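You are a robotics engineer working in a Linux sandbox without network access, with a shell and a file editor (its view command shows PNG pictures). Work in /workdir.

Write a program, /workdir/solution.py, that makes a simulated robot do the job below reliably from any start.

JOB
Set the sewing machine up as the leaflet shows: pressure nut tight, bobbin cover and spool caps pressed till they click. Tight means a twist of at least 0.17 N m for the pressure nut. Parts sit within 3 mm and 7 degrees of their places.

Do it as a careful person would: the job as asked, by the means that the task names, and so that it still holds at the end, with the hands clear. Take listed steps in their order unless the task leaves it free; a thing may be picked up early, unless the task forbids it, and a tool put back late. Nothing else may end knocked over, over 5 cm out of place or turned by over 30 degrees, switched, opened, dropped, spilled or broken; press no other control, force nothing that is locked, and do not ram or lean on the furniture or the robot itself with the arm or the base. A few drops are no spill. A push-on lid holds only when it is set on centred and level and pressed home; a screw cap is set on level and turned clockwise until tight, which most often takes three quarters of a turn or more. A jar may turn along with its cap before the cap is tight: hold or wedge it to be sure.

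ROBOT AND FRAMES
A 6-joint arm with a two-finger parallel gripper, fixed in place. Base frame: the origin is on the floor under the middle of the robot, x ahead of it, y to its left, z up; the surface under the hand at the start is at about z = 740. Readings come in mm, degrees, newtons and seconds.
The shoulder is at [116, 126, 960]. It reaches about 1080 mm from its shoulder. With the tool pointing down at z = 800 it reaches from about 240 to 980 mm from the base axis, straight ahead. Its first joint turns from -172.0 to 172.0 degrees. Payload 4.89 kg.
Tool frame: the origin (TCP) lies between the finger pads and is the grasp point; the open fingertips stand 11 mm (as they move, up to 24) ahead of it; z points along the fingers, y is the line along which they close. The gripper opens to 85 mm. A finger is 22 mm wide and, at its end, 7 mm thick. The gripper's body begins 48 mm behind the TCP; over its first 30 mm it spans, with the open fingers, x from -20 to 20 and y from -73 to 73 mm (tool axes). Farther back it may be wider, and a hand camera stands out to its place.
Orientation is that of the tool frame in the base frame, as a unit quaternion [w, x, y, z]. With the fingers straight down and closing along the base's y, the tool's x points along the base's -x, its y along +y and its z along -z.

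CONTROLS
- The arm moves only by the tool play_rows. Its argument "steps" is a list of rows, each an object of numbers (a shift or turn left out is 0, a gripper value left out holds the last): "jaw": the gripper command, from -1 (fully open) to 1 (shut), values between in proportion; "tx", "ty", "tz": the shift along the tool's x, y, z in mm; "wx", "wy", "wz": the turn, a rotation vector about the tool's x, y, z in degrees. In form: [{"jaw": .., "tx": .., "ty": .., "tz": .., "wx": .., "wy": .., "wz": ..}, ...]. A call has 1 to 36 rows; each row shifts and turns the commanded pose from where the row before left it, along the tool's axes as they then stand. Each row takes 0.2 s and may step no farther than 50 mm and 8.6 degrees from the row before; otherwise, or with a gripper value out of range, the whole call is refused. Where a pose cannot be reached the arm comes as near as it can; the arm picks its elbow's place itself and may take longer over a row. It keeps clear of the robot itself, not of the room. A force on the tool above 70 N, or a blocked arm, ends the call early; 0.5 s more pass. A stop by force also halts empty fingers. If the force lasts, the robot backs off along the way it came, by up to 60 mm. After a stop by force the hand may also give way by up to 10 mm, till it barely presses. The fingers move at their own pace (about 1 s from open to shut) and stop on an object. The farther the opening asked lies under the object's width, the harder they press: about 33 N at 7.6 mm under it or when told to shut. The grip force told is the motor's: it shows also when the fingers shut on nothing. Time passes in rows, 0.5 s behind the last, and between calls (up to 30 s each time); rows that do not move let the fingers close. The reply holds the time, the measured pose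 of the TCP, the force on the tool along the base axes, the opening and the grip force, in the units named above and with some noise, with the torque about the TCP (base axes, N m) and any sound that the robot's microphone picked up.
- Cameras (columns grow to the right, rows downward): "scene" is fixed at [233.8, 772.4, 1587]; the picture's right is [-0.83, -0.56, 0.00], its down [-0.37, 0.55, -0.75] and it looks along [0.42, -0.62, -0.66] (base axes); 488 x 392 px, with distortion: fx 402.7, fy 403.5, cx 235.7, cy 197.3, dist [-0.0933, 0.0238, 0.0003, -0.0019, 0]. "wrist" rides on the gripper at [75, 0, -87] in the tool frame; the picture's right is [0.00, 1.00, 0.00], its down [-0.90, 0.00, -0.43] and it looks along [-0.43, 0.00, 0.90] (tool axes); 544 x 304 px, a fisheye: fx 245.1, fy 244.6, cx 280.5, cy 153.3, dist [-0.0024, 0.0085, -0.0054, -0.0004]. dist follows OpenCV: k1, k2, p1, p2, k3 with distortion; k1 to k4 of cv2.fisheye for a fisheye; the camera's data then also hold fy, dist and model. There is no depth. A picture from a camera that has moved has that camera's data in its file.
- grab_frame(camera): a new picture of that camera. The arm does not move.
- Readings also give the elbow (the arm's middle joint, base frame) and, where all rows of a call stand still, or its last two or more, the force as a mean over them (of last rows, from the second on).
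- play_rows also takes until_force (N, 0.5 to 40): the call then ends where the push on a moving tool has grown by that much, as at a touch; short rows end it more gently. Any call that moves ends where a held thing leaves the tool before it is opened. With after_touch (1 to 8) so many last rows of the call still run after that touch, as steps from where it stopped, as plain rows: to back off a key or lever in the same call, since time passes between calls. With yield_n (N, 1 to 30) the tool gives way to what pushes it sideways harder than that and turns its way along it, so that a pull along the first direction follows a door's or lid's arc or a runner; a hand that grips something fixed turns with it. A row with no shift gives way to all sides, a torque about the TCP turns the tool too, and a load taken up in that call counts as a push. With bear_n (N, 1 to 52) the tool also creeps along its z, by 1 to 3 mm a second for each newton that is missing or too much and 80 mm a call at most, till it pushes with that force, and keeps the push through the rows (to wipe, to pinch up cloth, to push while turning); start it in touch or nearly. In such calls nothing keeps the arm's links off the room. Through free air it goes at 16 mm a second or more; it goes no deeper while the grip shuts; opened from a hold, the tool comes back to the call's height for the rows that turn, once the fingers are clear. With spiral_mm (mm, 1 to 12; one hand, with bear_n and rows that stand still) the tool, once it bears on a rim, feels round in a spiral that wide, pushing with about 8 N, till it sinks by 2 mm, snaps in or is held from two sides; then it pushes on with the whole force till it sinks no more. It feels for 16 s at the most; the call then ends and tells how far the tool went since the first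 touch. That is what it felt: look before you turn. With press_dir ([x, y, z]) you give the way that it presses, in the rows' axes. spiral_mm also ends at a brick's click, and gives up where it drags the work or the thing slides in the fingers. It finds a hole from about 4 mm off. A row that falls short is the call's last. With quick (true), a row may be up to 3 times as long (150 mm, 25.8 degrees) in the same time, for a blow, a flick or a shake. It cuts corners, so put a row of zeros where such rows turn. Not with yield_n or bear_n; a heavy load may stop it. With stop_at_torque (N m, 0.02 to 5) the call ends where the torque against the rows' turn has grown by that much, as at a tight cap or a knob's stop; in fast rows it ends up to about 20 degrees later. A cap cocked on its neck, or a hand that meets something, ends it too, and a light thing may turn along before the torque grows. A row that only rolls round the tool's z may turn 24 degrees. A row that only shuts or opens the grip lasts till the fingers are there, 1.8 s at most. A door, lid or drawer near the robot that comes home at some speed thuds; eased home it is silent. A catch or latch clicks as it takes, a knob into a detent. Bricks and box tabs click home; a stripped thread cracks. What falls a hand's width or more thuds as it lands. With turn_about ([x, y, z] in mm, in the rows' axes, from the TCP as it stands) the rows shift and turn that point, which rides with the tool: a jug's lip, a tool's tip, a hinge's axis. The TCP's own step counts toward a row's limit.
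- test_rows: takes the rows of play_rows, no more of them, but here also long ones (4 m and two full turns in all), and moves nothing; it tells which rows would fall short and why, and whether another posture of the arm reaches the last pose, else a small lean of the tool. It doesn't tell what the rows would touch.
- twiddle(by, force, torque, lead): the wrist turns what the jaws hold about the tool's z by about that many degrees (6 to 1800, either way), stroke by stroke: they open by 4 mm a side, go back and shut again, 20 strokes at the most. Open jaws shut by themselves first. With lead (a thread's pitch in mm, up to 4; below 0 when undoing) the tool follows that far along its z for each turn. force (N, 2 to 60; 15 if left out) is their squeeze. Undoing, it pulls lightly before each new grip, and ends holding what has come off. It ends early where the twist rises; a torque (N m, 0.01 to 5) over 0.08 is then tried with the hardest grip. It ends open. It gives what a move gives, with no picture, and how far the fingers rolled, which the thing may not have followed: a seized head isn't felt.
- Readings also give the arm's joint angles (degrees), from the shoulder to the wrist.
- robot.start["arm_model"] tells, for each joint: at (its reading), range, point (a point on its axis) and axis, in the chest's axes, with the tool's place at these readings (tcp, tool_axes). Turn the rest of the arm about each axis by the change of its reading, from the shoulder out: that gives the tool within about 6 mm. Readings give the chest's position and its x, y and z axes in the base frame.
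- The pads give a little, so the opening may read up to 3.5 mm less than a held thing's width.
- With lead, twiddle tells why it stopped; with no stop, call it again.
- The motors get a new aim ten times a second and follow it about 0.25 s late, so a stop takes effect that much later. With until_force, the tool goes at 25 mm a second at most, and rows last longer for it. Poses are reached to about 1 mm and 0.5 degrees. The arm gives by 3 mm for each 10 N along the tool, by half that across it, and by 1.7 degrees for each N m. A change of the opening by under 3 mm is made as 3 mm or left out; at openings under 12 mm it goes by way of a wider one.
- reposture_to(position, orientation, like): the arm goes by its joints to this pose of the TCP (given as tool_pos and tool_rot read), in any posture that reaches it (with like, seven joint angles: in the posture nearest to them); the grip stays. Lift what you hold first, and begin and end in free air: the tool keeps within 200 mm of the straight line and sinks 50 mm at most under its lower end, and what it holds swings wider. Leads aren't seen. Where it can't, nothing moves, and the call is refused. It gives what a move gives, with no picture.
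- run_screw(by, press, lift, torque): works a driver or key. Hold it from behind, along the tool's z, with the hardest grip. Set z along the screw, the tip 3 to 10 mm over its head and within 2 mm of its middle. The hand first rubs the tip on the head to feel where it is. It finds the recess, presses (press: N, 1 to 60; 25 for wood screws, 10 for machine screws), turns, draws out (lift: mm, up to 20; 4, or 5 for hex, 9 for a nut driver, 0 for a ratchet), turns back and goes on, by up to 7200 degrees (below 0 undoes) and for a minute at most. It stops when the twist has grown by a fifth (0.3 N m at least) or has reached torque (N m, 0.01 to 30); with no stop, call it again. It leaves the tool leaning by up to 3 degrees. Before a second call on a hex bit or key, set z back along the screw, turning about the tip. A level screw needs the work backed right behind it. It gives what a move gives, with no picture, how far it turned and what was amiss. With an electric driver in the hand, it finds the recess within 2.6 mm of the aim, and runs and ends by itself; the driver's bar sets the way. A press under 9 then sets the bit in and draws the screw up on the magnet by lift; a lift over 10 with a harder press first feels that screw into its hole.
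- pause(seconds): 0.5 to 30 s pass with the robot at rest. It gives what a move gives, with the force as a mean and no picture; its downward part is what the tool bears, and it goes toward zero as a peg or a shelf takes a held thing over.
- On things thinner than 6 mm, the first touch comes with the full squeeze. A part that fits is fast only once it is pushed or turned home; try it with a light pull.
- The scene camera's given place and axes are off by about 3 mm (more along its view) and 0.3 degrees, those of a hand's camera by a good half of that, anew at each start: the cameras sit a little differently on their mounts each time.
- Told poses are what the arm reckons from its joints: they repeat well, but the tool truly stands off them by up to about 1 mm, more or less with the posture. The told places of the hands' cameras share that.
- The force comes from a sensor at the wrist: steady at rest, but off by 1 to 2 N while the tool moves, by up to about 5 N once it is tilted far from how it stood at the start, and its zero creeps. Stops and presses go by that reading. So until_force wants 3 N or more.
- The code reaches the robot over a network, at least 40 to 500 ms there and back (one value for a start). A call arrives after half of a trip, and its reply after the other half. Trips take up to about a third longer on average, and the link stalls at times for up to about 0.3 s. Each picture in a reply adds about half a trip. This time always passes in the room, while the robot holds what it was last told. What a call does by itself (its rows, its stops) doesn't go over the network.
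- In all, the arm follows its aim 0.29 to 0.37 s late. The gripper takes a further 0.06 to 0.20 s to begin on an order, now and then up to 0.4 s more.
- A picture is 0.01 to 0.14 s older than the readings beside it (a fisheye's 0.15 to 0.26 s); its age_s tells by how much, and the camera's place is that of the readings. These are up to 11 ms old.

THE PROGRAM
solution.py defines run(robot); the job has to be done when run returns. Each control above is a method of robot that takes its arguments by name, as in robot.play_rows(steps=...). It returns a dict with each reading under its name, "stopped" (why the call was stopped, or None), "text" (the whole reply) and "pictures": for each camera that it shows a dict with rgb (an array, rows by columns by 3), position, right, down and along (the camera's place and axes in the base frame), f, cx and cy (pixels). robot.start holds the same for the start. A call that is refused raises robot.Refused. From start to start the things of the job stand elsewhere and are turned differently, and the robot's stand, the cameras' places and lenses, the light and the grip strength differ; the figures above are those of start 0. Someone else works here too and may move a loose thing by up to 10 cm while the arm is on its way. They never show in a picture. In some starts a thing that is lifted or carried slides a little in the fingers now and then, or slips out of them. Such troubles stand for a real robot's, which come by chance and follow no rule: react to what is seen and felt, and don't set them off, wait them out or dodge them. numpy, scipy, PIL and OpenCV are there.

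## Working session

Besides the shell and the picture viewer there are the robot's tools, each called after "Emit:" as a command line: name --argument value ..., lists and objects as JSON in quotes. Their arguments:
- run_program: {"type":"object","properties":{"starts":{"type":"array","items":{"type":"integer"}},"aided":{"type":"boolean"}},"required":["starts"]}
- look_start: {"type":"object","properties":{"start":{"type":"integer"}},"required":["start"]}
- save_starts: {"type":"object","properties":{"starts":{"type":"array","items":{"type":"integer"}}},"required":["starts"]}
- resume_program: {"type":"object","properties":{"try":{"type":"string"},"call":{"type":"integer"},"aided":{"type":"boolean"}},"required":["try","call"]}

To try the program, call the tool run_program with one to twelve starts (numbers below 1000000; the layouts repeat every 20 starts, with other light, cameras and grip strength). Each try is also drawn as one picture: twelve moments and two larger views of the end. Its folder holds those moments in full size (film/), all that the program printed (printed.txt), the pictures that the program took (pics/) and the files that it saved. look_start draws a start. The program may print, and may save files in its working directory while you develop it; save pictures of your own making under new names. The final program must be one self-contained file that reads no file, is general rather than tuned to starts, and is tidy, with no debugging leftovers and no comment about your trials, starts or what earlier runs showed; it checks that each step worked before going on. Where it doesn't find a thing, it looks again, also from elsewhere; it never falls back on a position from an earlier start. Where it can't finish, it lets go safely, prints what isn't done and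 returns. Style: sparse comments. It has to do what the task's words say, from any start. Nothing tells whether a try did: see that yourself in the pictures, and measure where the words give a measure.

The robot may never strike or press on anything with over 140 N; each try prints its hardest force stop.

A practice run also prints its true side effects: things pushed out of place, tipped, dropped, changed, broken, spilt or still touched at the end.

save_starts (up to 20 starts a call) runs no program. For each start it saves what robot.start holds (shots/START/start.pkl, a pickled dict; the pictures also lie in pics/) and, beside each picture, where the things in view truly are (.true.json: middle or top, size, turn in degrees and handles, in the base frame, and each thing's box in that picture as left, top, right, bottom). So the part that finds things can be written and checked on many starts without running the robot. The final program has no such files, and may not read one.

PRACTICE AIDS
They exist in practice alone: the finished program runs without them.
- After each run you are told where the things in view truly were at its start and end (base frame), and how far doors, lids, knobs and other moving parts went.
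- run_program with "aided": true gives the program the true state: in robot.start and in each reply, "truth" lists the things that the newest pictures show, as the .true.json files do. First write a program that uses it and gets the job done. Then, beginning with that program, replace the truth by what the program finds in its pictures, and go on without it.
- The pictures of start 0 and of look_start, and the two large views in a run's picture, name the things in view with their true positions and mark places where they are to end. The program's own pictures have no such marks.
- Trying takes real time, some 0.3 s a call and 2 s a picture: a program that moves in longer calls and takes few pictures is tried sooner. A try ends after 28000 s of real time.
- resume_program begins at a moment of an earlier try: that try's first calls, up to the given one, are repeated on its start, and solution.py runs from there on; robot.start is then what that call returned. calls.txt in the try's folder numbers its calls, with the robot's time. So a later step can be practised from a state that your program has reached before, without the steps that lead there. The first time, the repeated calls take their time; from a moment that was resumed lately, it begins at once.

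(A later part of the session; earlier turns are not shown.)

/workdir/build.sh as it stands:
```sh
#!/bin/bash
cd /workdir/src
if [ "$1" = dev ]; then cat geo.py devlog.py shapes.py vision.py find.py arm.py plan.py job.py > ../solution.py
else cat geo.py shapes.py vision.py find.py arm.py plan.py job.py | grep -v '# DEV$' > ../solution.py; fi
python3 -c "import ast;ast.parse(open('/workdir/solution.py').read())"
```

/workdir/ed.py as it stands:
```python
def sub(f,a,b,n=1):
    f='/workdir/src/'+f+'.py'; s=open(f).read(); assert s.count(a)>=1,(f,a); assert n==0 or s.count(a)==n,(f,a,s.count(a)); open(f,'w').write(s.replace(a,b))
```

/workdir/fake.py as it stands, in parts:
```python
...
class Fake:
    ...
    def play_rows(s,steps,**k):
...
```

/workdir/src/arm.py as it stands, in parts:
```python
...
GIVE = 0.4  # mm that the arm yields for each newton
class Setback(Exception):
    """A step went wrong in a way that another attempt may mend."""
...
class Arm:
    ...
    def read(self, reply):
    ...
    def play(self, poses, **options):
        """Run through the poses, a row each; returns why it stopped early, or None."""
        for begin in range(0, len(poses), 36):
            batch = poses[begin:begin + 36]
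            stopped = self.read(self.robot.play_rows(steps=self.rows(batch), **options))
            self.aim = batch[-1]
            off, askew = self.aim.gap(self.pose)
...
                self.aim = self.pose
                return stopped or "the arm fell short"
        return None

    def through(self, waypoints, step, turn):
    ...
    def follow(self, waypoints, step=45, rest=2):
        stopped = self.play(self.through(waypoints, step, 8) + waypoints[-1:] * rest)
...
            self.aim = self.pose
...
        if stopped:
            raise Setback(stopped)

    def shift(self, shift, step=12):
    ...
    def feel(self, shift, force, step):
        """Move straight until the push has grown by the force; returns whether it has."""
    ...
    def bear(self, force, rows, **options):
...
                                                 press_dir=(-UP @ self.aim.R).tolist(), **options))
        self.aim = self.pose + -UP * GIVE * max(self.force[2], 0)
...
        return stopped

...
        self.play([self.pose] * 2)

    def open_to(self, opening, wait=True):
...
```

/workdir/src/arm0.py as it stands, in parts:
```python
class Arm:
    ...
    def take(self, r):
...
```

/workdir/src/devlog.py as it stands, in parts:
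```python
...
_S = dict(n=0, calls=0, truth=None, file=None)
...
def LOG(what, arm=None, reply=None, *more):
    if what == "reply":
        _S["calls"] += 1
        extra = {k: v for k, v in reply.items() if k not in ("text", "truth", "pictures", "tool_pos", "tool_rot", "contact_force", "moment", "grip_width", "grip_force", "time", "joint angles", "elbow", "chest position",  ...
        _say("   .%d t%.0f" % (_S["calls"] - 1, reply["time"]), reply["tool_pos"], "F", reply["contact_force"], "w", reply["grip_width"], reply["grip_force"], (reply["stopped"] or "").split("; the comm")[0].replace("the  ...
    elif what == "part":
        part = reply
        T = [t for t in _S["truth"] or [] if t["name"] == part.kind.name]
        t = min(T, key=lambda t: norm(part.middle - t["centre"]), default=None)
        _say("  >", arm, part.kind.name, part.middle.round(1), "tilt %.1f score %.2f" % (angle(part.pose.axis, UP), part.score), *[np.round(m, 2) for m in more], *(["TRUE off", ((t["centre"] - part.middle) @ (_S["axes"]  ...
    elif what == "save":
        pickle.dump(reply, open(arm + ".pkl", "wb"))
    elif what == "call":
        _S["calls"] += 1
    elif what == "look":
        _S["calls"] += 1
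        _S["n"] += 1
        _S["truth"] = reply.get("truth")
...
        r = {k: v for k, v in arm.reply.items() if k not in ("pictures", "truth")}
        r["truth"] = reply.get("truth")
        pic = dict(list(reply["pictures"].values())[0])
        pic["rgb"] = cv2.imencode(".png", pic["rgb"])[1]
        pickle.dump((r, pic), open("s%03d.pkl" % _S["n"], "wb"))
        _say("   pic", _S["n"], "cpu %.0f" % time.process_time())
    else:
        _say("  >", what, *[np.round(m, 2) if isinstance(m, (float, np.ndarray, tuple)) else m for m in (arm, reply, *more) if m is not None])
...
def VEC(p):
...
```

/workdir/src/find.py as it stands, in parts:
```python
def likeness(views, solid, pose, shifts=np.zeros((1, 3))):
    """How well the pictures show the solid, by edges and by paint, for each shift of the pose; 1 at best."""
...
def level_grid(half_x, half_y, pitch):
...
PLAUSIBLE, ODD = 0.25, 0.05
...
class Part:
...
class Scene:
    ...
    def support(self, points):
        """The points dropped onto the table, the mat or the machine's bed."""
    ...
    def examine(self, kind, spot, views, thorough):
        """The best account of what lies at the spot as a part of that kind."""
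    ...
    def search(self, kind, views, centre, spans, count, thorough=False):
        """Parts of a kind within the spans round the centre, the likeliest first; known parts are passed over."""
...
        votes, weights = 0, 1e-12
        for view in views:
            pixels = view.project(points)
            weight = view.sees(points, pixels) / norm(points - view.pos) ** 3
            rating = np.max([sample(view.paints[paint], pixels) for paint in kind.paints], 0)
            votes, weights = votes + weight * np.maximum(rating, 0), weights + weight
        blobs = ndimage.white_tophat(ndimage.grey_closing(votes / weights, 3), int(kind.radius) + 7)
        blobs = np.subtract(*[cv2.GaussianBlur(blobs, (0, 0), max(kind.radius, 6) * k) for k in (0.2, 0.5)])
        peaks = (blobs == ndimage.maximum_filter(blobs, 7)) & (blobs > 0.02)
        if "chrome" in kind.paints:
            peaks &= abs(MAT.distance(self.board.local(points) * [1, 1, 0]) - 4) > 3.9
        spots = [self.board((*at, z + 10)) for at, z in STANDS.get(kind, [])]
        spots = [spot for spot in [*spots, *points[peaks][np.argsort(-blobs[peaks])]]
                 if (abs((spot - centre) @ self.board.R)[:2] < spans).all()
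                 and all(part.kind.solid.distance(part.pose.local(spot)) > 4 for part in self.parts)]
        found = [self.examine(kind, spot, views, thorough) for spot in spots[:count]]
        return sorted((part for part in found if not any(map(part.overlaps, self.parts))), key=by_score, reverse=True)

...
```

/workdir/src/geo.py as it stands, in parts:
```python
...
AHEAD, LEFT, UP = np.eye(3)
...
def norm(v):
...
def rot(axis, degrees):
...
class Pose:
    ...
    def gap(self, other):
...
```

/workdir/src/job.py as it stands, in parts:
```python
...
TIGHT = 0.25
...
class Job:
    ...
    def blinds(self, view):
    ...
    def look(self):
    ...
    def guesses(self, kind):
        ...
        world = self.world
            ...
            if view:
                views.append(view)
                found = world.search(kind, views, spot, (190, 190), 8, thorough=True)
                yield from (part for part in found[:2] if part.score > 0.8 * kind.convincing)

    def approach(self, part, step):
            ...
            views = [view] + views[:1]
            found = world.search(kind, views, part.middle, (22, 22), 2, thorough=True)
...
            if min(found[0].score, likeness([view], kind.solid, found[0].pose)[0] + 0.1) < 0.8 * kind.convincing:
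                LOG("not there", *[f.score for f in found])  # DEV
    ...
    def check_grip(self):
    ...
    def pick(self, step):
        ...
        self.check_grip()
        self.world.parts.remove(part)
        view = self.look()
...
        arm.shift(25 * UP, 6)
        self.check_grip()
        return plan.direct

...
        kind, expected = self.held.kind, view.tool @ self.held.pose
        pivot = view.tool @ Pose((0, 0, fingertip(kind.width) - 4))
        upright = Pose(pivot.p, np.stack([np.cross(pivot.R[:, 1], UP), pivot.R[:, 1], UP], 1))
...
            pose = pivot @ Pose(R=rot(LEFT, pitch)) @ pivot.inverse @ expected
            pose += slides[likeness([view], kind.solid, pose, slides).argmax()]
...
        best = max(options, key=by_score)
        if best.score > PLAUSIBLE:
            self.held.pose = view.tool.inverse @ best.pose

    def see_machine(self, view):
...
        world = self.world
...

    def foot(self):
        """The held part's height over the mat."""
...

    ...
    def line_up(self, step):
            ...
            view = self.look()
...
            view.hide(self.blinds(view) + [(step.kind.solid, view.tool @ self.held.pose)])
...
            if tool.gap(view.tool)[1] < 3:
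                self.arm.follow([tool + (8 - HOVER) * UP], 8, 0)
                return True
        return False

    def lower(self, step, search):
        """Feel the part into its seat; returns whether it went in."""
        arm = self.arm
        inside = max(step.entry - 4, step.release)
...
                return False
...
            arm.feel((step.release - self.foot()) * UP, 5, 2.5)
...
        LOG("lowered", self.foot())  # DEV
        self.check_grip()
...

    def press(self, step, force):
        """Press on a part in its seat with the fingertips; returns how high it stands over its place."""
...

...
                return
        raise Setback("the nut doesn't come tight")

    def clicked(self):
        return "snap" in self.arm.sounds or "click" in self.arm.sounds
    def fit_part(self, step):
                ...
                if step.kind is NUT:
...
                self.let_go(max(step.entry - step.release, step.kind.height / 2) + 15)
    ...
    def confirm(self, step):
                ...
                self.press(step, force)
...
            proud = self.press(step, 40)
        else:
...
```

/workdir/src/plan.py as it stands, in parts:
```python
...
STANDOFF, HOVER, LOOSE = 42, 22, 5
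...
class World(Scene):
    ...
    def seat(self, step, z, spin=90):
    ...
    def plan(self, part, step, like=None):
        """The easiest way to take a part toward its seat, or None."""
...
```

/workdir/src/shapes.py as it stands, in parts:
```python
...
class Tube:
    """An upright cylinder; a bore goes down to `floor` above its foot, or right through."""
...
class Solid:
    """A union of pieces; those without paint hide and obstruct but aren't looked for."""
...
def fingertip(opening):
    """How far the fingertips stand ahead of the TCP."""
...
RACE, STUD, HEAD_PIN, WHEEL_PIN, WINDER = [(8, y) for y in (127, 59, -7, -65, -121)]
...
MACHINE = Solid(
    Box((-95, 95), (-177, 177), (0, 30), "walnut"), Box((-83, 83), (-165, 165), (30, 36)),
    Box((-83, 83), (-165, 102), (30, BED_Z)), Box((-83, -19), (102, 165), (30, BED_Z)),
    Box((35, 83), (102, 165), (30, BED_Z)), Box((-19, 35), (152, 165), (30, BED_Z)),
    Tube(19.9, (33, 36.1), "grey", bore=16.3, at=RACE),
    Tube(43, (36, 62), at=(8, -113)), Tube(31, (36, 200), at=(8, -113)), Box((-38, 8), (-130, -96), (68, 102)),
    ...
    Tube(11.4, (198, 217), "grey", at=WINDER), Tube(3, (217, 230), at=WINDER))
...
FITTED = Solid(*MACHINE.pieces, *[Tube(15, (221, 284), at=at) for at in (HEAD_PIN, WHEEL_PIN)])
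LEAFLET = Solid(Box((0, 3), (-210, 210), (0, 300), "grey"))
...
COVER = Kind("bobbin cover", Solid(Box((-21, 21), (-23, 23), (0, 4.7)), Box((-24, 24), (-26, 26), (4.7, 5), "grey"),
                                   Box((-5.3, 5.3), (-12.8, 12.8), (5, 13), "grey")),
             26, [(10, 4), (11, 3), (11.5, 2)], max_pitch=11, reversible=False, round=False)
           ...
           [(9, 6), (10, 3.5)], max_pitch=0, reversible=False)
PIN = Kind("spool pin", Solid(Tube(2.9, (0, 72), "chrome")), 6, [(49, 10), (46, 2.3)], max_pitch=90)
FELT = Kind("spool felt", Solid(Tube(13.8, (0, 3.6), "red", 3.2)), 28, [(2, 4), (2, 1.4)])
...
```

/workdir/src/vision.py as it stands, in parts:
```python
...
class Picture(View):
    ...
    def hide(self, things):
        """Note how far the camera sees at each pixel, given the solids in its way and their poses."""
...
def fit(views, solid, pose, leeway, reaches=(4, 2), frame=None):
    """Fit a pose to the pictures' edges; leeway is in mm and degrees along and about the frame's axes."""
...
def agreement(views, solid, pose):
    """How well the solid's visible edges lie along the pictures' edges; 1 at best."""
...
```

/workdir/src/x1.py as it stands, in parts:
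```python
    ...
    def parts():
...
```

View /workdir/v/a.png

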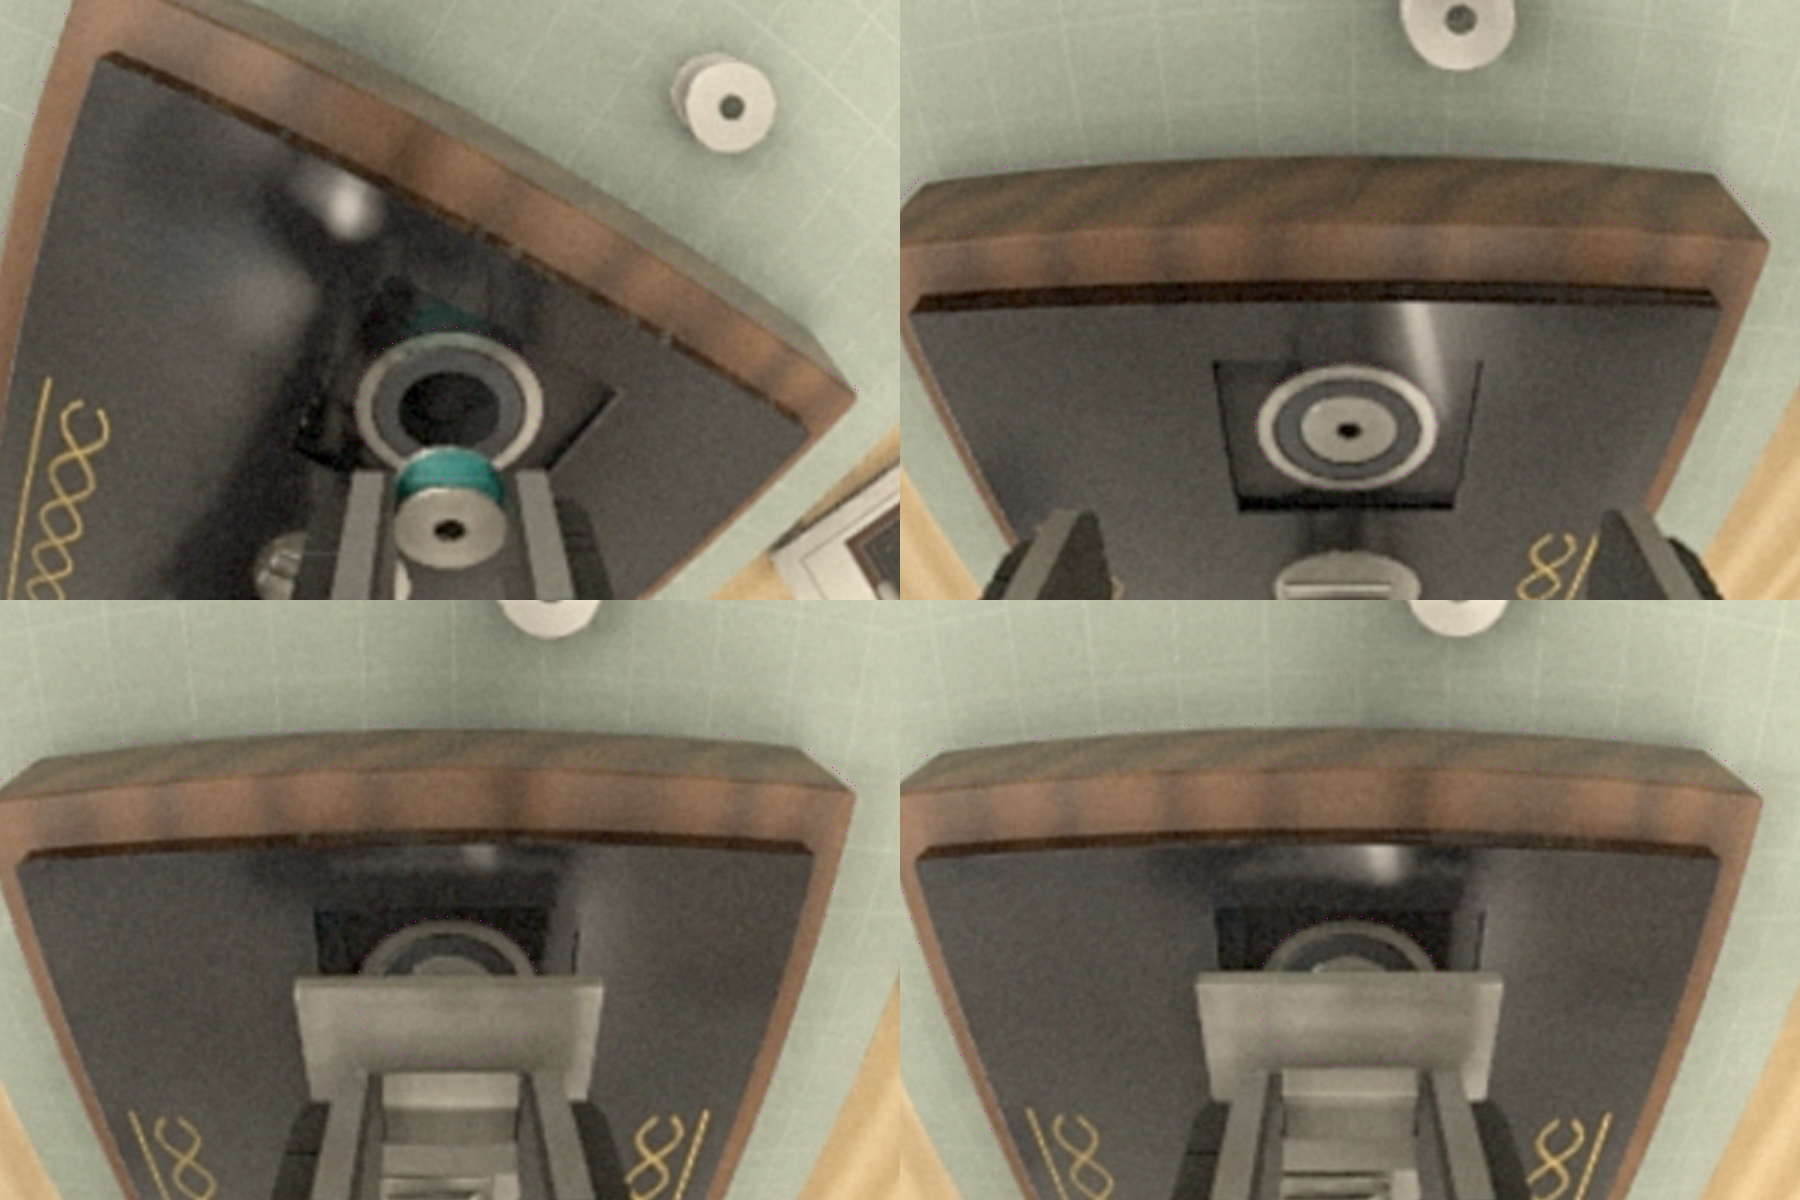

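```bash
cd /workdir && export OMP_NUM_THREADS=1 OPENBLAS_NUM_THREADS=1 && python3 - <<'E'
from ed import sub
sub('shapes','Tube(20, (33, 36.05), "grey", at=RACE)','Tube(19.9, (33, 36.1), "grey", bore=16.3, at=RACE)')
sub('shapes','FITTED = Solid(','SEATS = Solid(*MACHINE.pieces[1:])\nFITTED = Solid(')
sub('shapes','[(60, 10), (56, 2.3)]','[(49, 10), (46, 2.3)]')
# search: pad the window, and always try its middle when asked
sub('find','''        points = self.support(centre + level_grid(*spans, 2.5) @ self.board.R.T) + UP * min(0.7 * kind.height, kind.width * 0.7)
''','''        points = self.support(centre + level_grid(*np.add(spans, 50), 2.5) @ self.board.R.T)
        points += UP * 0.7 * min(kind.height, kind.width)
''')
sub('job','''            found = world.search(kind, views, part.middle, (22, 22), 2, thorough=True)
''','''            found = world.search(kind, views, part.middle, (22, 22), 2, thorough=True)
            found = sorted([*found, world.examine(kind, part.middle, views, True)], key=by_score, reverse=True)
''')
sub('job','''            if not found or min(found[0].score''','''            if min(found[0].score''')
# arm
sub('arm','''            if stopped or off > 4 + 0.5 * norm(self.force) or askew > 3:''','''            if stopped or off > 4 + 0.5 * norm(self.force) + 0.02 * norm(self.aim.p - poses[0].p) or askew > 3:''')
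sub('arm','''        stopped = self.play(self.through(waypoints, step, 8) + waypoints[-1:] * rest)
        if stopped:
''','''        stopped = self.play(self.through(waypoints, step, 8) + waypoints[-1:] * rest)
        if rest and not stopped and self.aim.gap(self.pose)[0] > 2.5:
            self.aim = self.pose
            stopped = self.play(waypoints[-1:] * (2 + rest))
        if stopped:
''')
sub('arm','''        """Push straight down with the force, then ease off."""
        self.read(self.robot.play_rows(steps=[{"jaw": self.jaw}] * rows, bear_n=force,
                                       press_dir=(-UP @ self.aim.R).tolist(), **options))
        self.aim = self.pose + -UP * GIVE * max(self.force[2], 0)
        self.play([self.pose] * 2)
''','''        """Push straight down with the force, then ease off; returns why it ended early, or None."""
        stopped = self.read(self.robot.play_rows(steps=[{"jaw": self.jaw}] * rows, bear_n=force,
                                                 press_dir=(-UP @ self.aim.R).tolist(), **options))
        self.aim = self.pose + -UP * GIVE * max(self.force[2], 0)
        self.ease_off()
        return stopped

    def ease_off(self):
        self.play([self.pose] * 2)
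''')
s=open('src/job.py').read()
a=s.index('    def see_held'); b=s.index('    def foot')
s=s[:a]+'''    def see_held(self, view, lifted):
        """Measure how the part sits in the fingers: sideways while it still stands, and how far it has slid once lifted."""
        kind, expected = self.held.kind, view.tool @ self.held.pose
        pivot = view.tool @ Pose((0, 0, fingertip(kind.width) - 4))
        upright = Pose(pivot.p, np.stack([np.cross(pivot.R[:, 1], UP), pivot.R[:, 1], UP], 1))
        options = [Part(kind, expected, likeness([view], kind.solid, expected)[0])]
        LOG("part", "held 0", options[0])  # DEV
        if not lifted:
            pose = fit([view], kind.solid, expected, (0.12, 0.01, 0.01, 0.01, 0.01, 0.01), (3, 2), upright)
            options.append(Part(kind, pose, likeness([view], kind.solid, pose)[0]))
            LOG("part", "held x", options[-1], (pose.p - expected.p) @ upright.R)  # DEV
        slides = np.outer(np.arange(-1, 12), -UP)
        for pitch in (0, -10, 10, -20, 20, -32, 32) if lifted else ():
            pose = pivot @ Pose(R=rot(LEFT, pitch)) @ pivot.inverse @ expected
            pose += slides[likeness([view], kind.solid, pose, slides).argmax()]
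            pose = fit([view], kind.solid, pose, (0.01, 0.01, 2, 0.01, 4 if pitch else 0.01, 0.01), (4, 3, 2), upright)
            options.append(Part(kind, pose, likeness([view], kind.solid, pose)[0] - (0.2 if pitch else 0.07)))
        if lifted: LOG("part", "held z", options[1], (options[1].pose.p - expected.p) @ upright.R, max(options[2:], key=by_score).score)  # DEV
        best = max(options, key=by_score)
        if best.score > PLAUSIBLE:
            self.held.pose = view.tool.inverse @ best.pose

    def see_machine(self, view):
        """The machine's pose as the seats in this picture show it."""
        world = self.world
        moved = fit([view], MACHINE, world.machine, (10, 10, 0.01, 0.002, 0.002, 3), (16, 8, 4, 2))
        poses = [fit([view], SEATS, pose, (0.3, 0.3, 0.01, 0.002, 0.002, 0.01), (3, 2)) for pose in (world.machine, moved)]
        LOG("machine", VEC(world.machine.inverse @ poses[0])[[0, 1]], VEC(world.machine.inverse @ moved)[[0, 1, 5]])  # DEV
        if max(moved.gap(world.machine)) > 2.5 and agreement([view], MACHINE, moved) > agreement([view], MACHINE, poses[0]) + 0.15:
            world.machine = moved
            return poses[1]
        return poses[0]

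'''+s[b:]
a=s.index('            self.see_held(view)\n'); b=s.index('    def press(')
s=s[:a]+'''            self.see_held(view, lifted=True)
            view.hide(self.blinds(view) + [(step.kind.solid, view.tool @ self.held.pose)])
            tool = self.see_machine(view) @ over @ self.held.pose.inverse
            if tool.gap(view.tool)[1] < 3:
                self.arm.follow([tool + (8 - HOVER) * UP], 8, 0)
                return True
        return False

    def lower(self, step, search):
        """Feel the part into its seat; returns whether it went in."""
        arm = self.arm
        inside = max(step.entry - 4, step.release)
        if arm.feel((inside - step.entry - 8) * UP, 4, 1) and (search or step.kind is not COVER):
            found = "sank" in (arm.bear(9, 3, spiral_mm=3) or "")
            LOG("spiral", found, self.foot())  # DEV
            if not found and self.foot() > step.entry - 2:
                return False
        if self.foot() > step.release + 0.7 and not step.push:
            arm.feel((step.release - self.foot()) * UP, 5, 2.5)
        if step.push:
            arm.feel((step.home - self.foot() - 1 - GIVE * step.push) * UP, step.push, 1.5)
            arm.ease_off()
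        LOG("lowered", self.foot())  # DEV
        self.check_grip()
        return self.clicked() or search if step.kind is COVER else self.foot() < inside + 2

'''+s[b:]
s=s.replace('''                self.see_machine(view)
                views.append(view)
                pose = self.world.seat(step, step.home)
''','''                views.append(view)
                pose = self.see_machine(view) @ Pose((*step.at, step.home), rot(UP, 90))
''')
a=s.index('    def tighten'); b=s.index('    def clicked')
s=s[:a]+'''    def tighten(self):
        """Run the nut down until the twist has twice risen to what is asked."""
        arm, centred, tight = self.arm, self.arm.pose, 0
        for _ in range(9):
            stopped = arm.read(self.robot.twiddle(by=720, force=30, torque=TIGHT, lead=1))
            arm.aim = arm.pose
            arm.follow([centred + UP * (arm.pose.p - centred.p)[2]], rest=0)
            tight = tight + 1 if "torque asked" in (stopped or "") else 0
            if tight > 1:
                return
        raise Setback("the nut doesn't come tight")

'''+s[b:]
s=s.replace('self.tighten(step)','self.tighten()')
s=s.replace('''        self.world.parts.remove(part)
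        arm.shift(25 * UP, 6)
''','''        self.world.parts.remove(part)
        view = self.look()
        self.held.pose += (plan.take.p - view.tool.p) @ view.tool.R * [1, 0, 1]
        self.see_held(view, lifted=False)
        arm.shift(25 * UP, 6)
''')
s=s.replace('''        if step.kind is PIN:
            proud''','''        if step.push and not step.clicks:
            proud''')
open('src/job.py','w').write(s)
# terser dev log: truth offset in tool axes for held parts
sub('devlog','''["TRUE off", (t["centre"] - part.middle).round(1), "tilt", t["tilt"]]''','''["TRUE off", ((t["centre"] - part.middle) @ (_S["axes"] if "held" in arm else np.eye(3))).round(1), "tilt", t["tilt"]]''')
sub('devlog','''        _S["truth"] = reply.get("truth")
''','''        _S["truth"] = reply.get("truth")
        _S["axes"] = np.stack([np.cross(arm.aim.R[:, 1], UP), arm.aim.R[:, 1], UP], 1)
''')
E
bash build.sh dev
cat > lg.sh <<'E'
#!/bin/bash
# brief log: lg.sh run [from-step-regex]
grep -E '^  >|stopped|heard|\{' runs/$1/log.txt | grep -vE "stock|calibr|leaflet|board votes|> plan|> machine" | sed -E 's/(held [0xz]|seen|seated) [a-z ]+\[[^]]*\]/\1/; s/ +/ /g; s/\[ /\[/g' | cut -c1-200
E
chmod +x lg.sh
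```

```text
(no output)
```

Emit:
run_program --starts '[28,32,34]' --aided true

```text
start 28: the program ran to its end; ended at 903 s after 403 calls; force stops 0; side effects: none; picture: runs/013_start28/film.png
truly, at the start (base frame, mm): bobbin case middle [609.0, -288.0, 757.0], turned 26.0 degrees; full bobbin middle [624.0, -526.0, 756.0], turned 98.0 degrees; empty bobbin middle [758.0, -341.0, 756.0], turned -79.0 degrees; presser spring middle [434.0, -362.0, 760.0], turned 107.0 degrees; spool pin middle [246.0, -776.0, 786.0], turned -135.0 degrees; spool felt middle [257.0, -589.0, 761.0], turned -135.0 degrees; teal spool middle [371.0, -783.0, 771.0], turned 141.0 degrees; spool pin middle [190.0, -720.0, 786.0], turned -135.0 degrees; spool felt middle [207.0, -638.0, 761.0], turned -135.0 degrees; pink spool middle [180.0, -773.0, 771.0], turned 74.0 degrees; bobbin cover middle [827.0, -223.0, 756.0], turned 48.0 degrees; pressure nut middle [506.0, -280.0, 757.0], turned -81.0 degrees; spool cap middle [326.0, -685.0, 757.0], turned 58.0 degrees; spool cap middle [325.0, -822.0, 757.0], turned -20.0 degrees
truly, at the end (base frame, mm): empty bobbin middle [410.0, -567.0, 973.0], turned -106.0 degrees; presser spring middle [538.0, -441.0, 972.0], turned 113.0 degrees; teal spool middle [490.0, -487.0, 996.0], turned -162.0 degrees; pink spool middle [450.0, -528.0, 996.0], turned 59.0 degrees; bobbin cover middle [586.0, -392.0, 793.0], turned -135.0 degrees; pressure nut middle [538.0, -440.0, 989.0], turned 109.0 degrees; spool cap middle [491.0, -486.0, 1026.0], turned 67.0 degrees; spool cap middle [450.0, -528.0, 1026.0], turned 12.0 degrees; sewing machine middle [489.0, -477.0, 872.0], turned -135.0 degrees; sewing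 machine board middle [490.0, -476.0, 753.0], turned -135.0 degrees
The sewing machine is set up.

start 32: the program ran to its end; ended at 1040 s after 423 calls; force stops 0; side effects: none; picture: runs/013_start32/film.png
truly, at the start (base frame, mm): bobbin case middle [800.0, -132.0, 757.0], turned -19.0 degrees; full bobbin middle [971.0, -160.0, 756.0], turned 80.0 degrees; empty bobbin middle [675.0, -97.0, 756.0], turned -81.0 degrees; spool pin middle [388.0, -635.0, 786.0], turned -135.0 degrees; spool felt middle [398.0, -448.0, 761.0], turned -135.0 degrees; teal spool middle [420.0, -496.0, 771.0], turned 97.0 degrees; spool pin middle [331.0, -578.0, 786.0], turned -135.0 degrees; spool felt middle [349.0, -497.0, 761.0], turned -135.0 degrees; pink spool middle [319.0, -386.0, 754.0], turned 44.0 degrees; bobbin cover middle [912.0, -38.0, 756.0], turned 45.0 degrees; pressure nut middle [629.0, -158.0, 757.0], turned -106.0 degrees; spool cap middle [558.0, -630.0, 754.0], turned -15.0 degrees; spool cap middle [306.0, -614.0, 757.0], turned 137.0 degrees
truly, at the end (base frame, mm): empty bobbin middle [552.0, -426.0, 973.0], turned -95.0 degrees; presser spring middle [679.0, -297.0, 972.0], turned -97.0 degrees; teal spool middle [632.0, -345.0, 996.0], turned 141.0 degrees; pink spool middle [591.0, -386.0, 996.0], turned 165.0 degrees; bobbin cover middle [727.0, -250.0, 793.0], turned -135.0 degrees; pressure nut middle [679.0, -298.0, 989.0], turned 97.0 degrees; spool cap middle [591.0, -386.0, 1026.0], turned -23.0 degrees; spool cap middle [633.0, -345.0, 1026.0], turned 169.0 degrees; sewing machine middle [631.0, -335.0, 872.0], turned -135.0 degrees; sewing machine board middle [632.0, -334.0, 753.0], turned -135.0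 degrees
The sewing machine is set up.

start 34: the program ran to its end; ended at 1145 s after 419 calls; force stops 0; side effects: none; picture: runs/013_start34/film.png
truly, at the start (base frame, mm): bobbin case middle [565.0, 403.0, 757.0], turned -114.0 degrees; full bobbin middle [713.0, 218.0, 756.0], turned 3.0 degrees; empty bobbin middle [493.0, -35.0, 756.0], turned -100.0 degrees; presser spring middle [505.0, 149.0, 760.0], turned -122.0 degrees; spool pin middle [673.0, -375.0, 786.0], turned -90.0 degrees; spool felt middle [548.0, -235.0, 761.0], turned -90.0 degrees; teal spool middle [639.0, -416.0, 771.0], turned 124.0 degrees; spool pin middle [593.0, -375.0, 786.0], turned -90.0 degrees; spool felt middle [548.0, -305.0, 761.0], turned -90.0 degrees; pink spool middle [495.0, -278.0, 771.0], turned -41.0 degrees; bobbin cover middle [568.0, 259.0, 756.0], turned -116.0 degrees; pressure nut middle [717.0, 287.0, 757.0], turned -125.0 degrees; spool cap middle [677.0, -293.0, 757.0], turned 0.0 degrees; spool cap middle [766.0, -354.0, 757.0], turned 37.0 degrees; sewing machine middle [633.0, 8.0, 872.0], turned -90.0 degrees
truly, at the end (base frame, mm): empty bobbin middle [641.0, -112.0, 973.0], turned -116.0 degrees; presser spring middle [640.0, 69.0, 972.0], turned -138.0 degrees; teal spool middle [641.0, 2.0, 996.0], turned -159.0 degrees; pink spool middle [641.0, -55.0, 996.0], turned -57.0 degrees; bobbin cover middle [641.0, 137.0, 793.0], turned 90.0 degrees; pressure nut middle [641.0, 69.0, 989.0], turned 47.0 degrees; spool cap middle [641.0, 2.0, 1026.0], turned 26.0 degrees; spool cap middle [641.0, -56.0, 1026.0], turned 67.0 degrees; sewing machine middle [633.0, 8.0, 872.0], turned -90.0 degrees; sewing machine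 board middle [633.0, 10.0, 753.0], turned -90.0 degrees
The sewing machine is set up.
```

```bash
cd /workdir && mkdir -p bak && cp -r src bak/src_013 && cat > sm.py <<'E'
import sys,re,glob
def ab(n): return ''.join(w[:2] for w in n.split())
def nums(s): return [float(x) for x in re.findall(r'-?\d+\.?\d*',s)]
verbose='-v' in sys.argv
for r in sorted(sum((glob.glob(f'/workdir/runs/{a}*') for a in sys.argv[1:] if a!='-v'),[])):
    print('==',r.split('/')[-1]); out=[];odd=False;pics=0
    def flush():
        if out and (odd or verbose): print(' '.join(out))
    try: lines=open(r+'/log.txt').read().splitlines()
    except OSError: continue
    call=0
    for l in lines:
        t=l.strip()
        m=re.match(r'\.(\d+) ',t)
        if m: call=m[1]
        if t.startswith('> STEP'): flush(); out=[f'[{call}]',ab(t[7:])]; odd=False
        elif not out: continue
        elif t.startswith('> seen'):
            sc=nums(t.split('score')[1])[0]; tl=nums(t.split('tilt')[1])[0]; out.append('s%.2f'%sc+('/%.0f°'%tl if tl>2 else ''))
        elif t.startswith('> held 0'):
            out.append('h%.2f'%nums(t.split('score')[1])[0]+(str(nums(t.split('TRUE off')[1])).replace(' ','') if 'TRUE' in t and verbose else ''))
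            h0=nums(t.split('score')[1])[0]
        elif t.startswith('> held x'): n=nums(t.split('score')[1]); out.append('x%+.1f%s'%(n[1],'*'*(n[0]>h0)))
        elif t.startswith('> held z'):
            n=nums(t.split('score')[1]); out.append('z%+.1f%s%s'%(n[3],'*(%.2f)'%n[0]*(n[0]>h0),' TILT(%.2f)'%n[4]*(n[4]>max(n[0],h0)))); odd|=max(n[0],n[4])>h0
        elif t.startswith('> machine') and verbose: n=nums(t); out.append('m(%.1f,%.1f)'%(n[0],n[1]))
        elif t.startswith('> seated'): n=nums(t.split('score')[1]); out.append('in%.2f/%+.1f'%(n[0],n[1]))
        elif t.startswith('> plan'):
            if 'False' in t: out.append('STAGE')
        elif re.match(r'> (lowered|pressed)',t): out.append(t[2:5]+t.split()[2])
        elif t.startswith('> machine'): pass
        elif t.startswith('>'): out.append(f'<{call}:'+re.sub(' +',' ',t[2:])[:70]+'>'); odd=True
        elif t.startswith('.'):
            if 'touch' in t.split('{')[0]: out.append('T')
            elif 'stopped' in t or 'twist' in t: out.append('{'+t.split('{')[0].split(']')[-1].split(None,3)[3][-45:].strip().replace('the twist at the wrist rose to the torque asked for'[-44:],'tight')+'}')
            if '{' in t:
                e=t[t.index('{'):].replace("'",''); e=e.replace('{heard: snap}','SNAP'); e=re.sub(r'\{fingers rolled: (\d+)\.0, strokes: \d+\}',r'r\1',e); out.append(e); odd|='{' in e
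    flush(); print('  ',[l.strip() for l in lines if 'pic ' in l][-1])
E
python3 sm.py 013 -v
```

```text
== 013_start28
[33] boca s0.73 s0.76 h0.60[-0.4,-0.4,-0.1,0.0] x-0.0 h0.31[1.5,0.1,-0.8,0.0] z+0.1 m(0.1,-0.3) low31.61 m(-0.0,-0.6) in0.63/+0.0
[55] fubo s0.81 s0.80 h0.61[-0.0,0.4,0.1,0.0] x+0.2* h0.72[0.6,0.1,0.0,0.0] z+0.5 m(0.3,-0.5) low32.15 m(-0.3,-0.8) in0.71/+0.0
[77] boco s0.87 s0.84 h0.70[-0.8,0.1,0.4,0.0] x-0.1 h0.32[0.3,-0.1,-3.1,2.0] z-7.0*(0.40) m(0.1,-0.5) low28.65 h0.12[0.8,0.6,8.2,0.0] z-0.5 TILT(0.24) m(-0.1,-0.5) low28.24 T SNAP pre-0.29 m(0.1,-0.0) in0.83/-0.5
[116] prsp s0.56 s0.52 h0.32[-0.2,-0.6,-0.1,0.0] x+0.0 h0.34[0.2,-0.4,0.1,0.0] z+0.9 m(-0.0,0.3) low212.31 m(-0.2,0.3) in0.36/+2.5 m(-0.2,0.1) in0.37/+2.0
[141] prnu s0.82 s0.82 h0.73[0.4,-0.2,-0.1,0.0] x+0.1* h0.69[0.0,-0.9,-0.4,1.0] z+0.2 m(0.0,0.1) low239.16 r720 r720 r720 {tight} r106 {tight} r1 m(-0.0,0.5) in0.70/+1.5
[173] embo s0.84 s0.76 h0.65[-0.4,-0.4,0.0,0.0] x+0.0 h0.49[-0.3,-0.9,-0.1,1.0] z+0.3 m(0.4,-0.2) low216.29 T pre-0.23
[201] sppi s0.51 s0.43 h0.12[-0.6,-0.6,-0.1,0.0] x-0.0 h0.35[-0.0,-0.7,0.1,1.0] z-0.1 m(0.1,0.1) low202.66 T pre-0.36
[229] sppi s0.49 s0.43 h0.14[-0.1,-1.0,-0.1,0.0] x+0.0 h0.32[-0.3,-1.2,0.6,0.0] z+0.2 m(0.1,0.2) low203.41 T pre-0.47
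[257] spfe s0.99 s0.97 h0.81[-0.4,-0.4,0.1,0.0] x-0.0 h0.76[-0.5,-0.6,0.6,0.0] z-0.8 m(0.2,0.1) low225.2 m(-0.3,0.2) in0.87/+1.5
[279] spfe s0.99 s0.97 h0.82[0.2,-1.1,0.1,0.0] x-0.0 h0.78[0.3,-0.5,0.5,0.0] z-0.8 m(-0.1,-0.1) low224.93 m(-0.1,-0.1) in0.86/+0.0
[301] tesp s0.62 s0.64 h0.58[0.4,-0.8,-0.6,0.0] x+0.1 h0.59[-0.5,-1.1,0.3,0.0] z+0.3 m(-0.1,-0.1) low226.83 m(-0.1,0.3) in0.62/-1.0
[323] pisp s0.71 s0.70 h0.57[-0.1,-1.3,-0.6,0.0] x+0.1* h0.65[0.2,-0.1,0.1,1.0] z+0.8 m(-0.2,0.2) low226.97 m(0.0,-0.0) in0.71/-1.0
[345] spca s0.77 s0.75 h0.34[-0.6,-0.8,0.4,0.0] x+0.0* h0.53[-0.2,-0.7,-0.3,1.0] z-0.7 m(0.1,0.1) SNAP low265.11 m(0.2,0.1) in0.74/+0.0
[368] spca s0.79 s0.74 h0.39[-0.6,-1.2,-0.6,0.0] x-0.0* h0.45[0.3,-0.8,0.8,0.0] z+1.7 m(0.2,-0.1) low267.96 T SNAP pre-0.37 m(0.0,-0.1) in0.74/+1.0
   pic 81 cpu 61
== 013_start32
[33] boca s0.87 s0.83 h0.68[0.3,-0.9,-0.0,0.0] x+0.0* h0.36[0.9,0.6,-0.1,0.0] z+0.1 m(0.3,-0.4) low31.26 m(0.3,-0.6) in0.64/+0.0
[56] fubo s0.74 s0.72 h0.73[-0.5,-0.2,0.1,0.0] x+0.1* h0.51[-0.3,1.2,0.4,0.0] z+0.2 m(0.2,-0.6) low32.94 m(0.3,-0.4) in0.69/-1.0
[77] boco s0.83 s0.78 h0.65[-0.9,-0.6,0.5,0.0] x-0.2* h0.50[0.5,0.8,0.6,0.0] z+0.1 m(0.0,-0.5) SNAP low33.5 m(-0.0,0.1) in0.87/-0.5
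[101] prsp s0.51 s0.42 h0.48[-1.0,-0.8,-0.0,0.0] x-0.0 h0.28[-0.1,-0.2,0.4,1.0] z+0.6 m(-0.1,0.5) low212.82 m(0.0,0.4) in0.40/-1.0
[123] prnu s0.84 s0.83 h0.74[0.9,-0.4,-0.0,1.0] x+0.1* h0.67[-0.1,-1.1,-0.3,1.0] z+0.7 m(0.1,0.6) low239.84 r720 r720 r720 {tight} r179 {tight} r7 m(-0.1,0.4) in0.68/+1.0
[155] embo s0.87 s0.75 h0.53[-0.3,-0.7,0.1,0.0] x+0.0 h0.32[0.1,-0.9,-0.2,0.0] z-0.1 m(-0.0,0.2) low216.34 T pre-0.35
[183] sppi s0.48 s0.43 h0.13[0.8,0.1,0.0,0.0] x-0.0 h0.27[0.7,-0.4,0.0,0.0] z-0.5 m(-0.1,0.2) low205.71 T pre-0.4
[211] sppi s0.43 s0.44 h0.11[-0.3,-0.5,0.0,0.0] x-0.0 h0.26[-0.0,-0.6,-0.4,1.0] z-0.9 m(0.1,0.1) low206.75 T pre-0.6
[239] spfe s1.00 s0.97 h0.79[0.1,-0.7,0.2,1.0] x+0.0 h0.77[-0.7,-1.1,0.5,0.0] z-0.5 m(0.0,0.1) low224.81 m(0.1,0.0) in0.85/+2.0 m(-0.0,-0.1) in0.87/+2.0 T pre0.44 m(-0.2,0.3) in0.86/+1.5
[275] spfe s1.01 s0.96 h0.81[0.2,0.0,0.2,0.0] x-0.1 h0.76[-0.1,-1.0,-0.5,1.0] z-0.7 m(-0.1,0.1) low224.63 m(0.2,-0.1) in0.88/+2.0 m(0.1,-0.1) in0.88/+2.0 T pre0.24 m(0.2,0.2) in0.88/+1.0
[311] tesp s0.68 s0.68 h0.56[0.0,-0.7,-0.5,0.0] x+0.0 h0.62[-0.4,-0.3,-0.2,0.0] z+0.3 m(-0.1,-0.2) low225.18 m(-0.1,0.3) in0.75/+0.0
[333] pisp s0.73/90° s0.72/90° h0.62[-0.4,1.0,0.2,90.0] x+0.1 h0.60[1.4,-0.7,-0.2,0.0] z-0.1 m(0.0,0.0) low225.8 m(0.1,0.0) in0.74/-1.0
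[357] spca s0.83 s0.78 h0.43[0.9,-0.1,0.5,0.0] x-0.0 h0.35[0.4,-0.6,0.1,0.0] z+1.7 m(0.3,0.1) SNAP low267.24 m(0.2,0.0) in0.67/+0.5
[380] spca s0.65/33° s0.69/40° STAGE h0.51[0.3,-0.8,-0.1,37.0] x+0.1* T s0.81 s0.73 h0.08[0.1,-0.9,0.5,0.0] x+0.0 h0.41[-0.1,-0.8,-0.5,0.0] z+0.2 m(0.2,0.0) SNAP low268.38 m(0.1,-0.0) in0.72/+0.0
   pic 86 cpu 63
== 013_start34
[33] boca s0.81 s0.80 h0.66[-0.2,0.2,0.6,0.0] x-0.0 h0.46[0.5,-0.4,0.7,0.0] z-0.1 m(0.1,-0.1) low31.35 m(0.1,-0.4) in0.63/+0.0
[55] fubo s0.77 s0.76 STAGE h0.20[-0.3,-0.1,0.7,0.0] x+0.0 T s0.79 s0.79 h0.76[-0.2,0.2,0.7,0.0] x+0.1* T s0.81 s0.80 h0.70[-0.2,-0.6,0.7,0.0] x+0.2* h0.43[0.1,0.2,0.4,0.0] z+0.6 m(0.0,-0.3) low32.78 m(-0.0,-0.4) in0.62/+0.5
[108] boco s0.78 s0.81 h0.67[0.2,0.3,1.1,0.0] x+0.1* h0.64[0.7,-0.0,0.5,0.0] z+0.3 m(-0.1,-0.4) SNAP low34.5 m(-0.0,0.1) in0.86/-0.5
[131] prsp s0.59 s0.55 h0.25[-0.4,-0.4,0.6,0.0] x-0.0 h0.37[-0.8,-0.8,0.5,0.0] z+1.8 m(0.1,0.2) low212.68 m(-0.3,0.1) in0.44/+0.0
[153] prnu s0.84 s0.82 h0.79[-0.3,-0.1,0.6,0.0] x+0.2* h0.73[-0.7,-0.6,0.8,1.0] z+0.5 m(-0.1,0.3) low239.72 r720 r720 r720 {tight} r161 {tight} r218 m(-0.2,0.1) in0.73/+1.0
[185] embo s0.83 s0.72 h0.23[0.1,-0.7,0.7,0.0] x+0.2* h0.44[0.6,-0.1,0.9,0.0] z+1.1*(0.46) m(-0.1,-0.3) T low217.65 T pre-0.47
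[213] sppi s0.43 s0.35 h0.13[0.3,-0.3,0.6,0.0] x-0.0 h0.31[-0.4,-0.6,0.1,0.0] z-0.5 m(-0.2,-0.0) low201.5 T pre-0.5
[242] sppi s0.46 s0.39 h0.08[0.7,-0.5,0.5,0.0] x-0.0 h0.24[-0.4,-0.7,0.8,1.0] z-0.7 m(-0.2,-0.3) low202.2 T pre-0.5
[270] spfe s0.99 <273:gone pink spool> s0.98 <276:gone pink spool [ 511.42 -302.71 770.92 0.75]> s0.99 h0.82[-0.6,-0.6,0.8,0.0] x-0.1 h0.76[-0.4,0.0,0.4,0.0] z-0.9 m(0.1,-0.3) low224.83 m(-0.2,-0.0) in0.88/+1.0
[295] spfe s0.99 s0.85 h0.21[-0.2,-0.3,0.8,0.0] x-0.1 h0.80[0.1,-0.7,1.3,0.0] z-0.5 m(-0.3,-0.2) low225.16 m(0.1,-0.2) in0.88/-0.5
[317] tesp s0.67 s0.66 h0.62[-0.1,-0.8,1.1,0.0] x+0.2* h0.62[-0.8,-0.2,0.5,1.0] z+0.5 m(-0.2,-0.2) low225.56 m(-0.2,0.2) in0.70/+0.0
[339] pisp s0.73 s0.75 h0.69[0.1,-0.7,1.1,0.0] x+0.1 h0.69[-0.6,0.0,1.2,0.0] z+0.1 m(-0.3,0.0) low225.68 m(0.1,-0.2) in0.76/-1.0
[361] spca s0.82 s0.76 h0.43[0.2,-0.3,1.1,0.0] x-0.1 h0.47[0.4,-0.3,0.7,0.0] z+2.0 m(0.1,-0.0) low268.55 T SNAP pre-0.3 m(0.1,0.1) in0.74/+0.5
[392] spca s0.80 s0.77 h0.36[-0.1,-0.1,0.1,0.0] x-0.1 h0.45[0.4,-0.3,0.2,1.0] z+1.4*(0.46) m(0.1,-0.1) SNAP low268.43 m(-0.0,0.0) in0.74/+0.0
   pic 86 cpu 73
```

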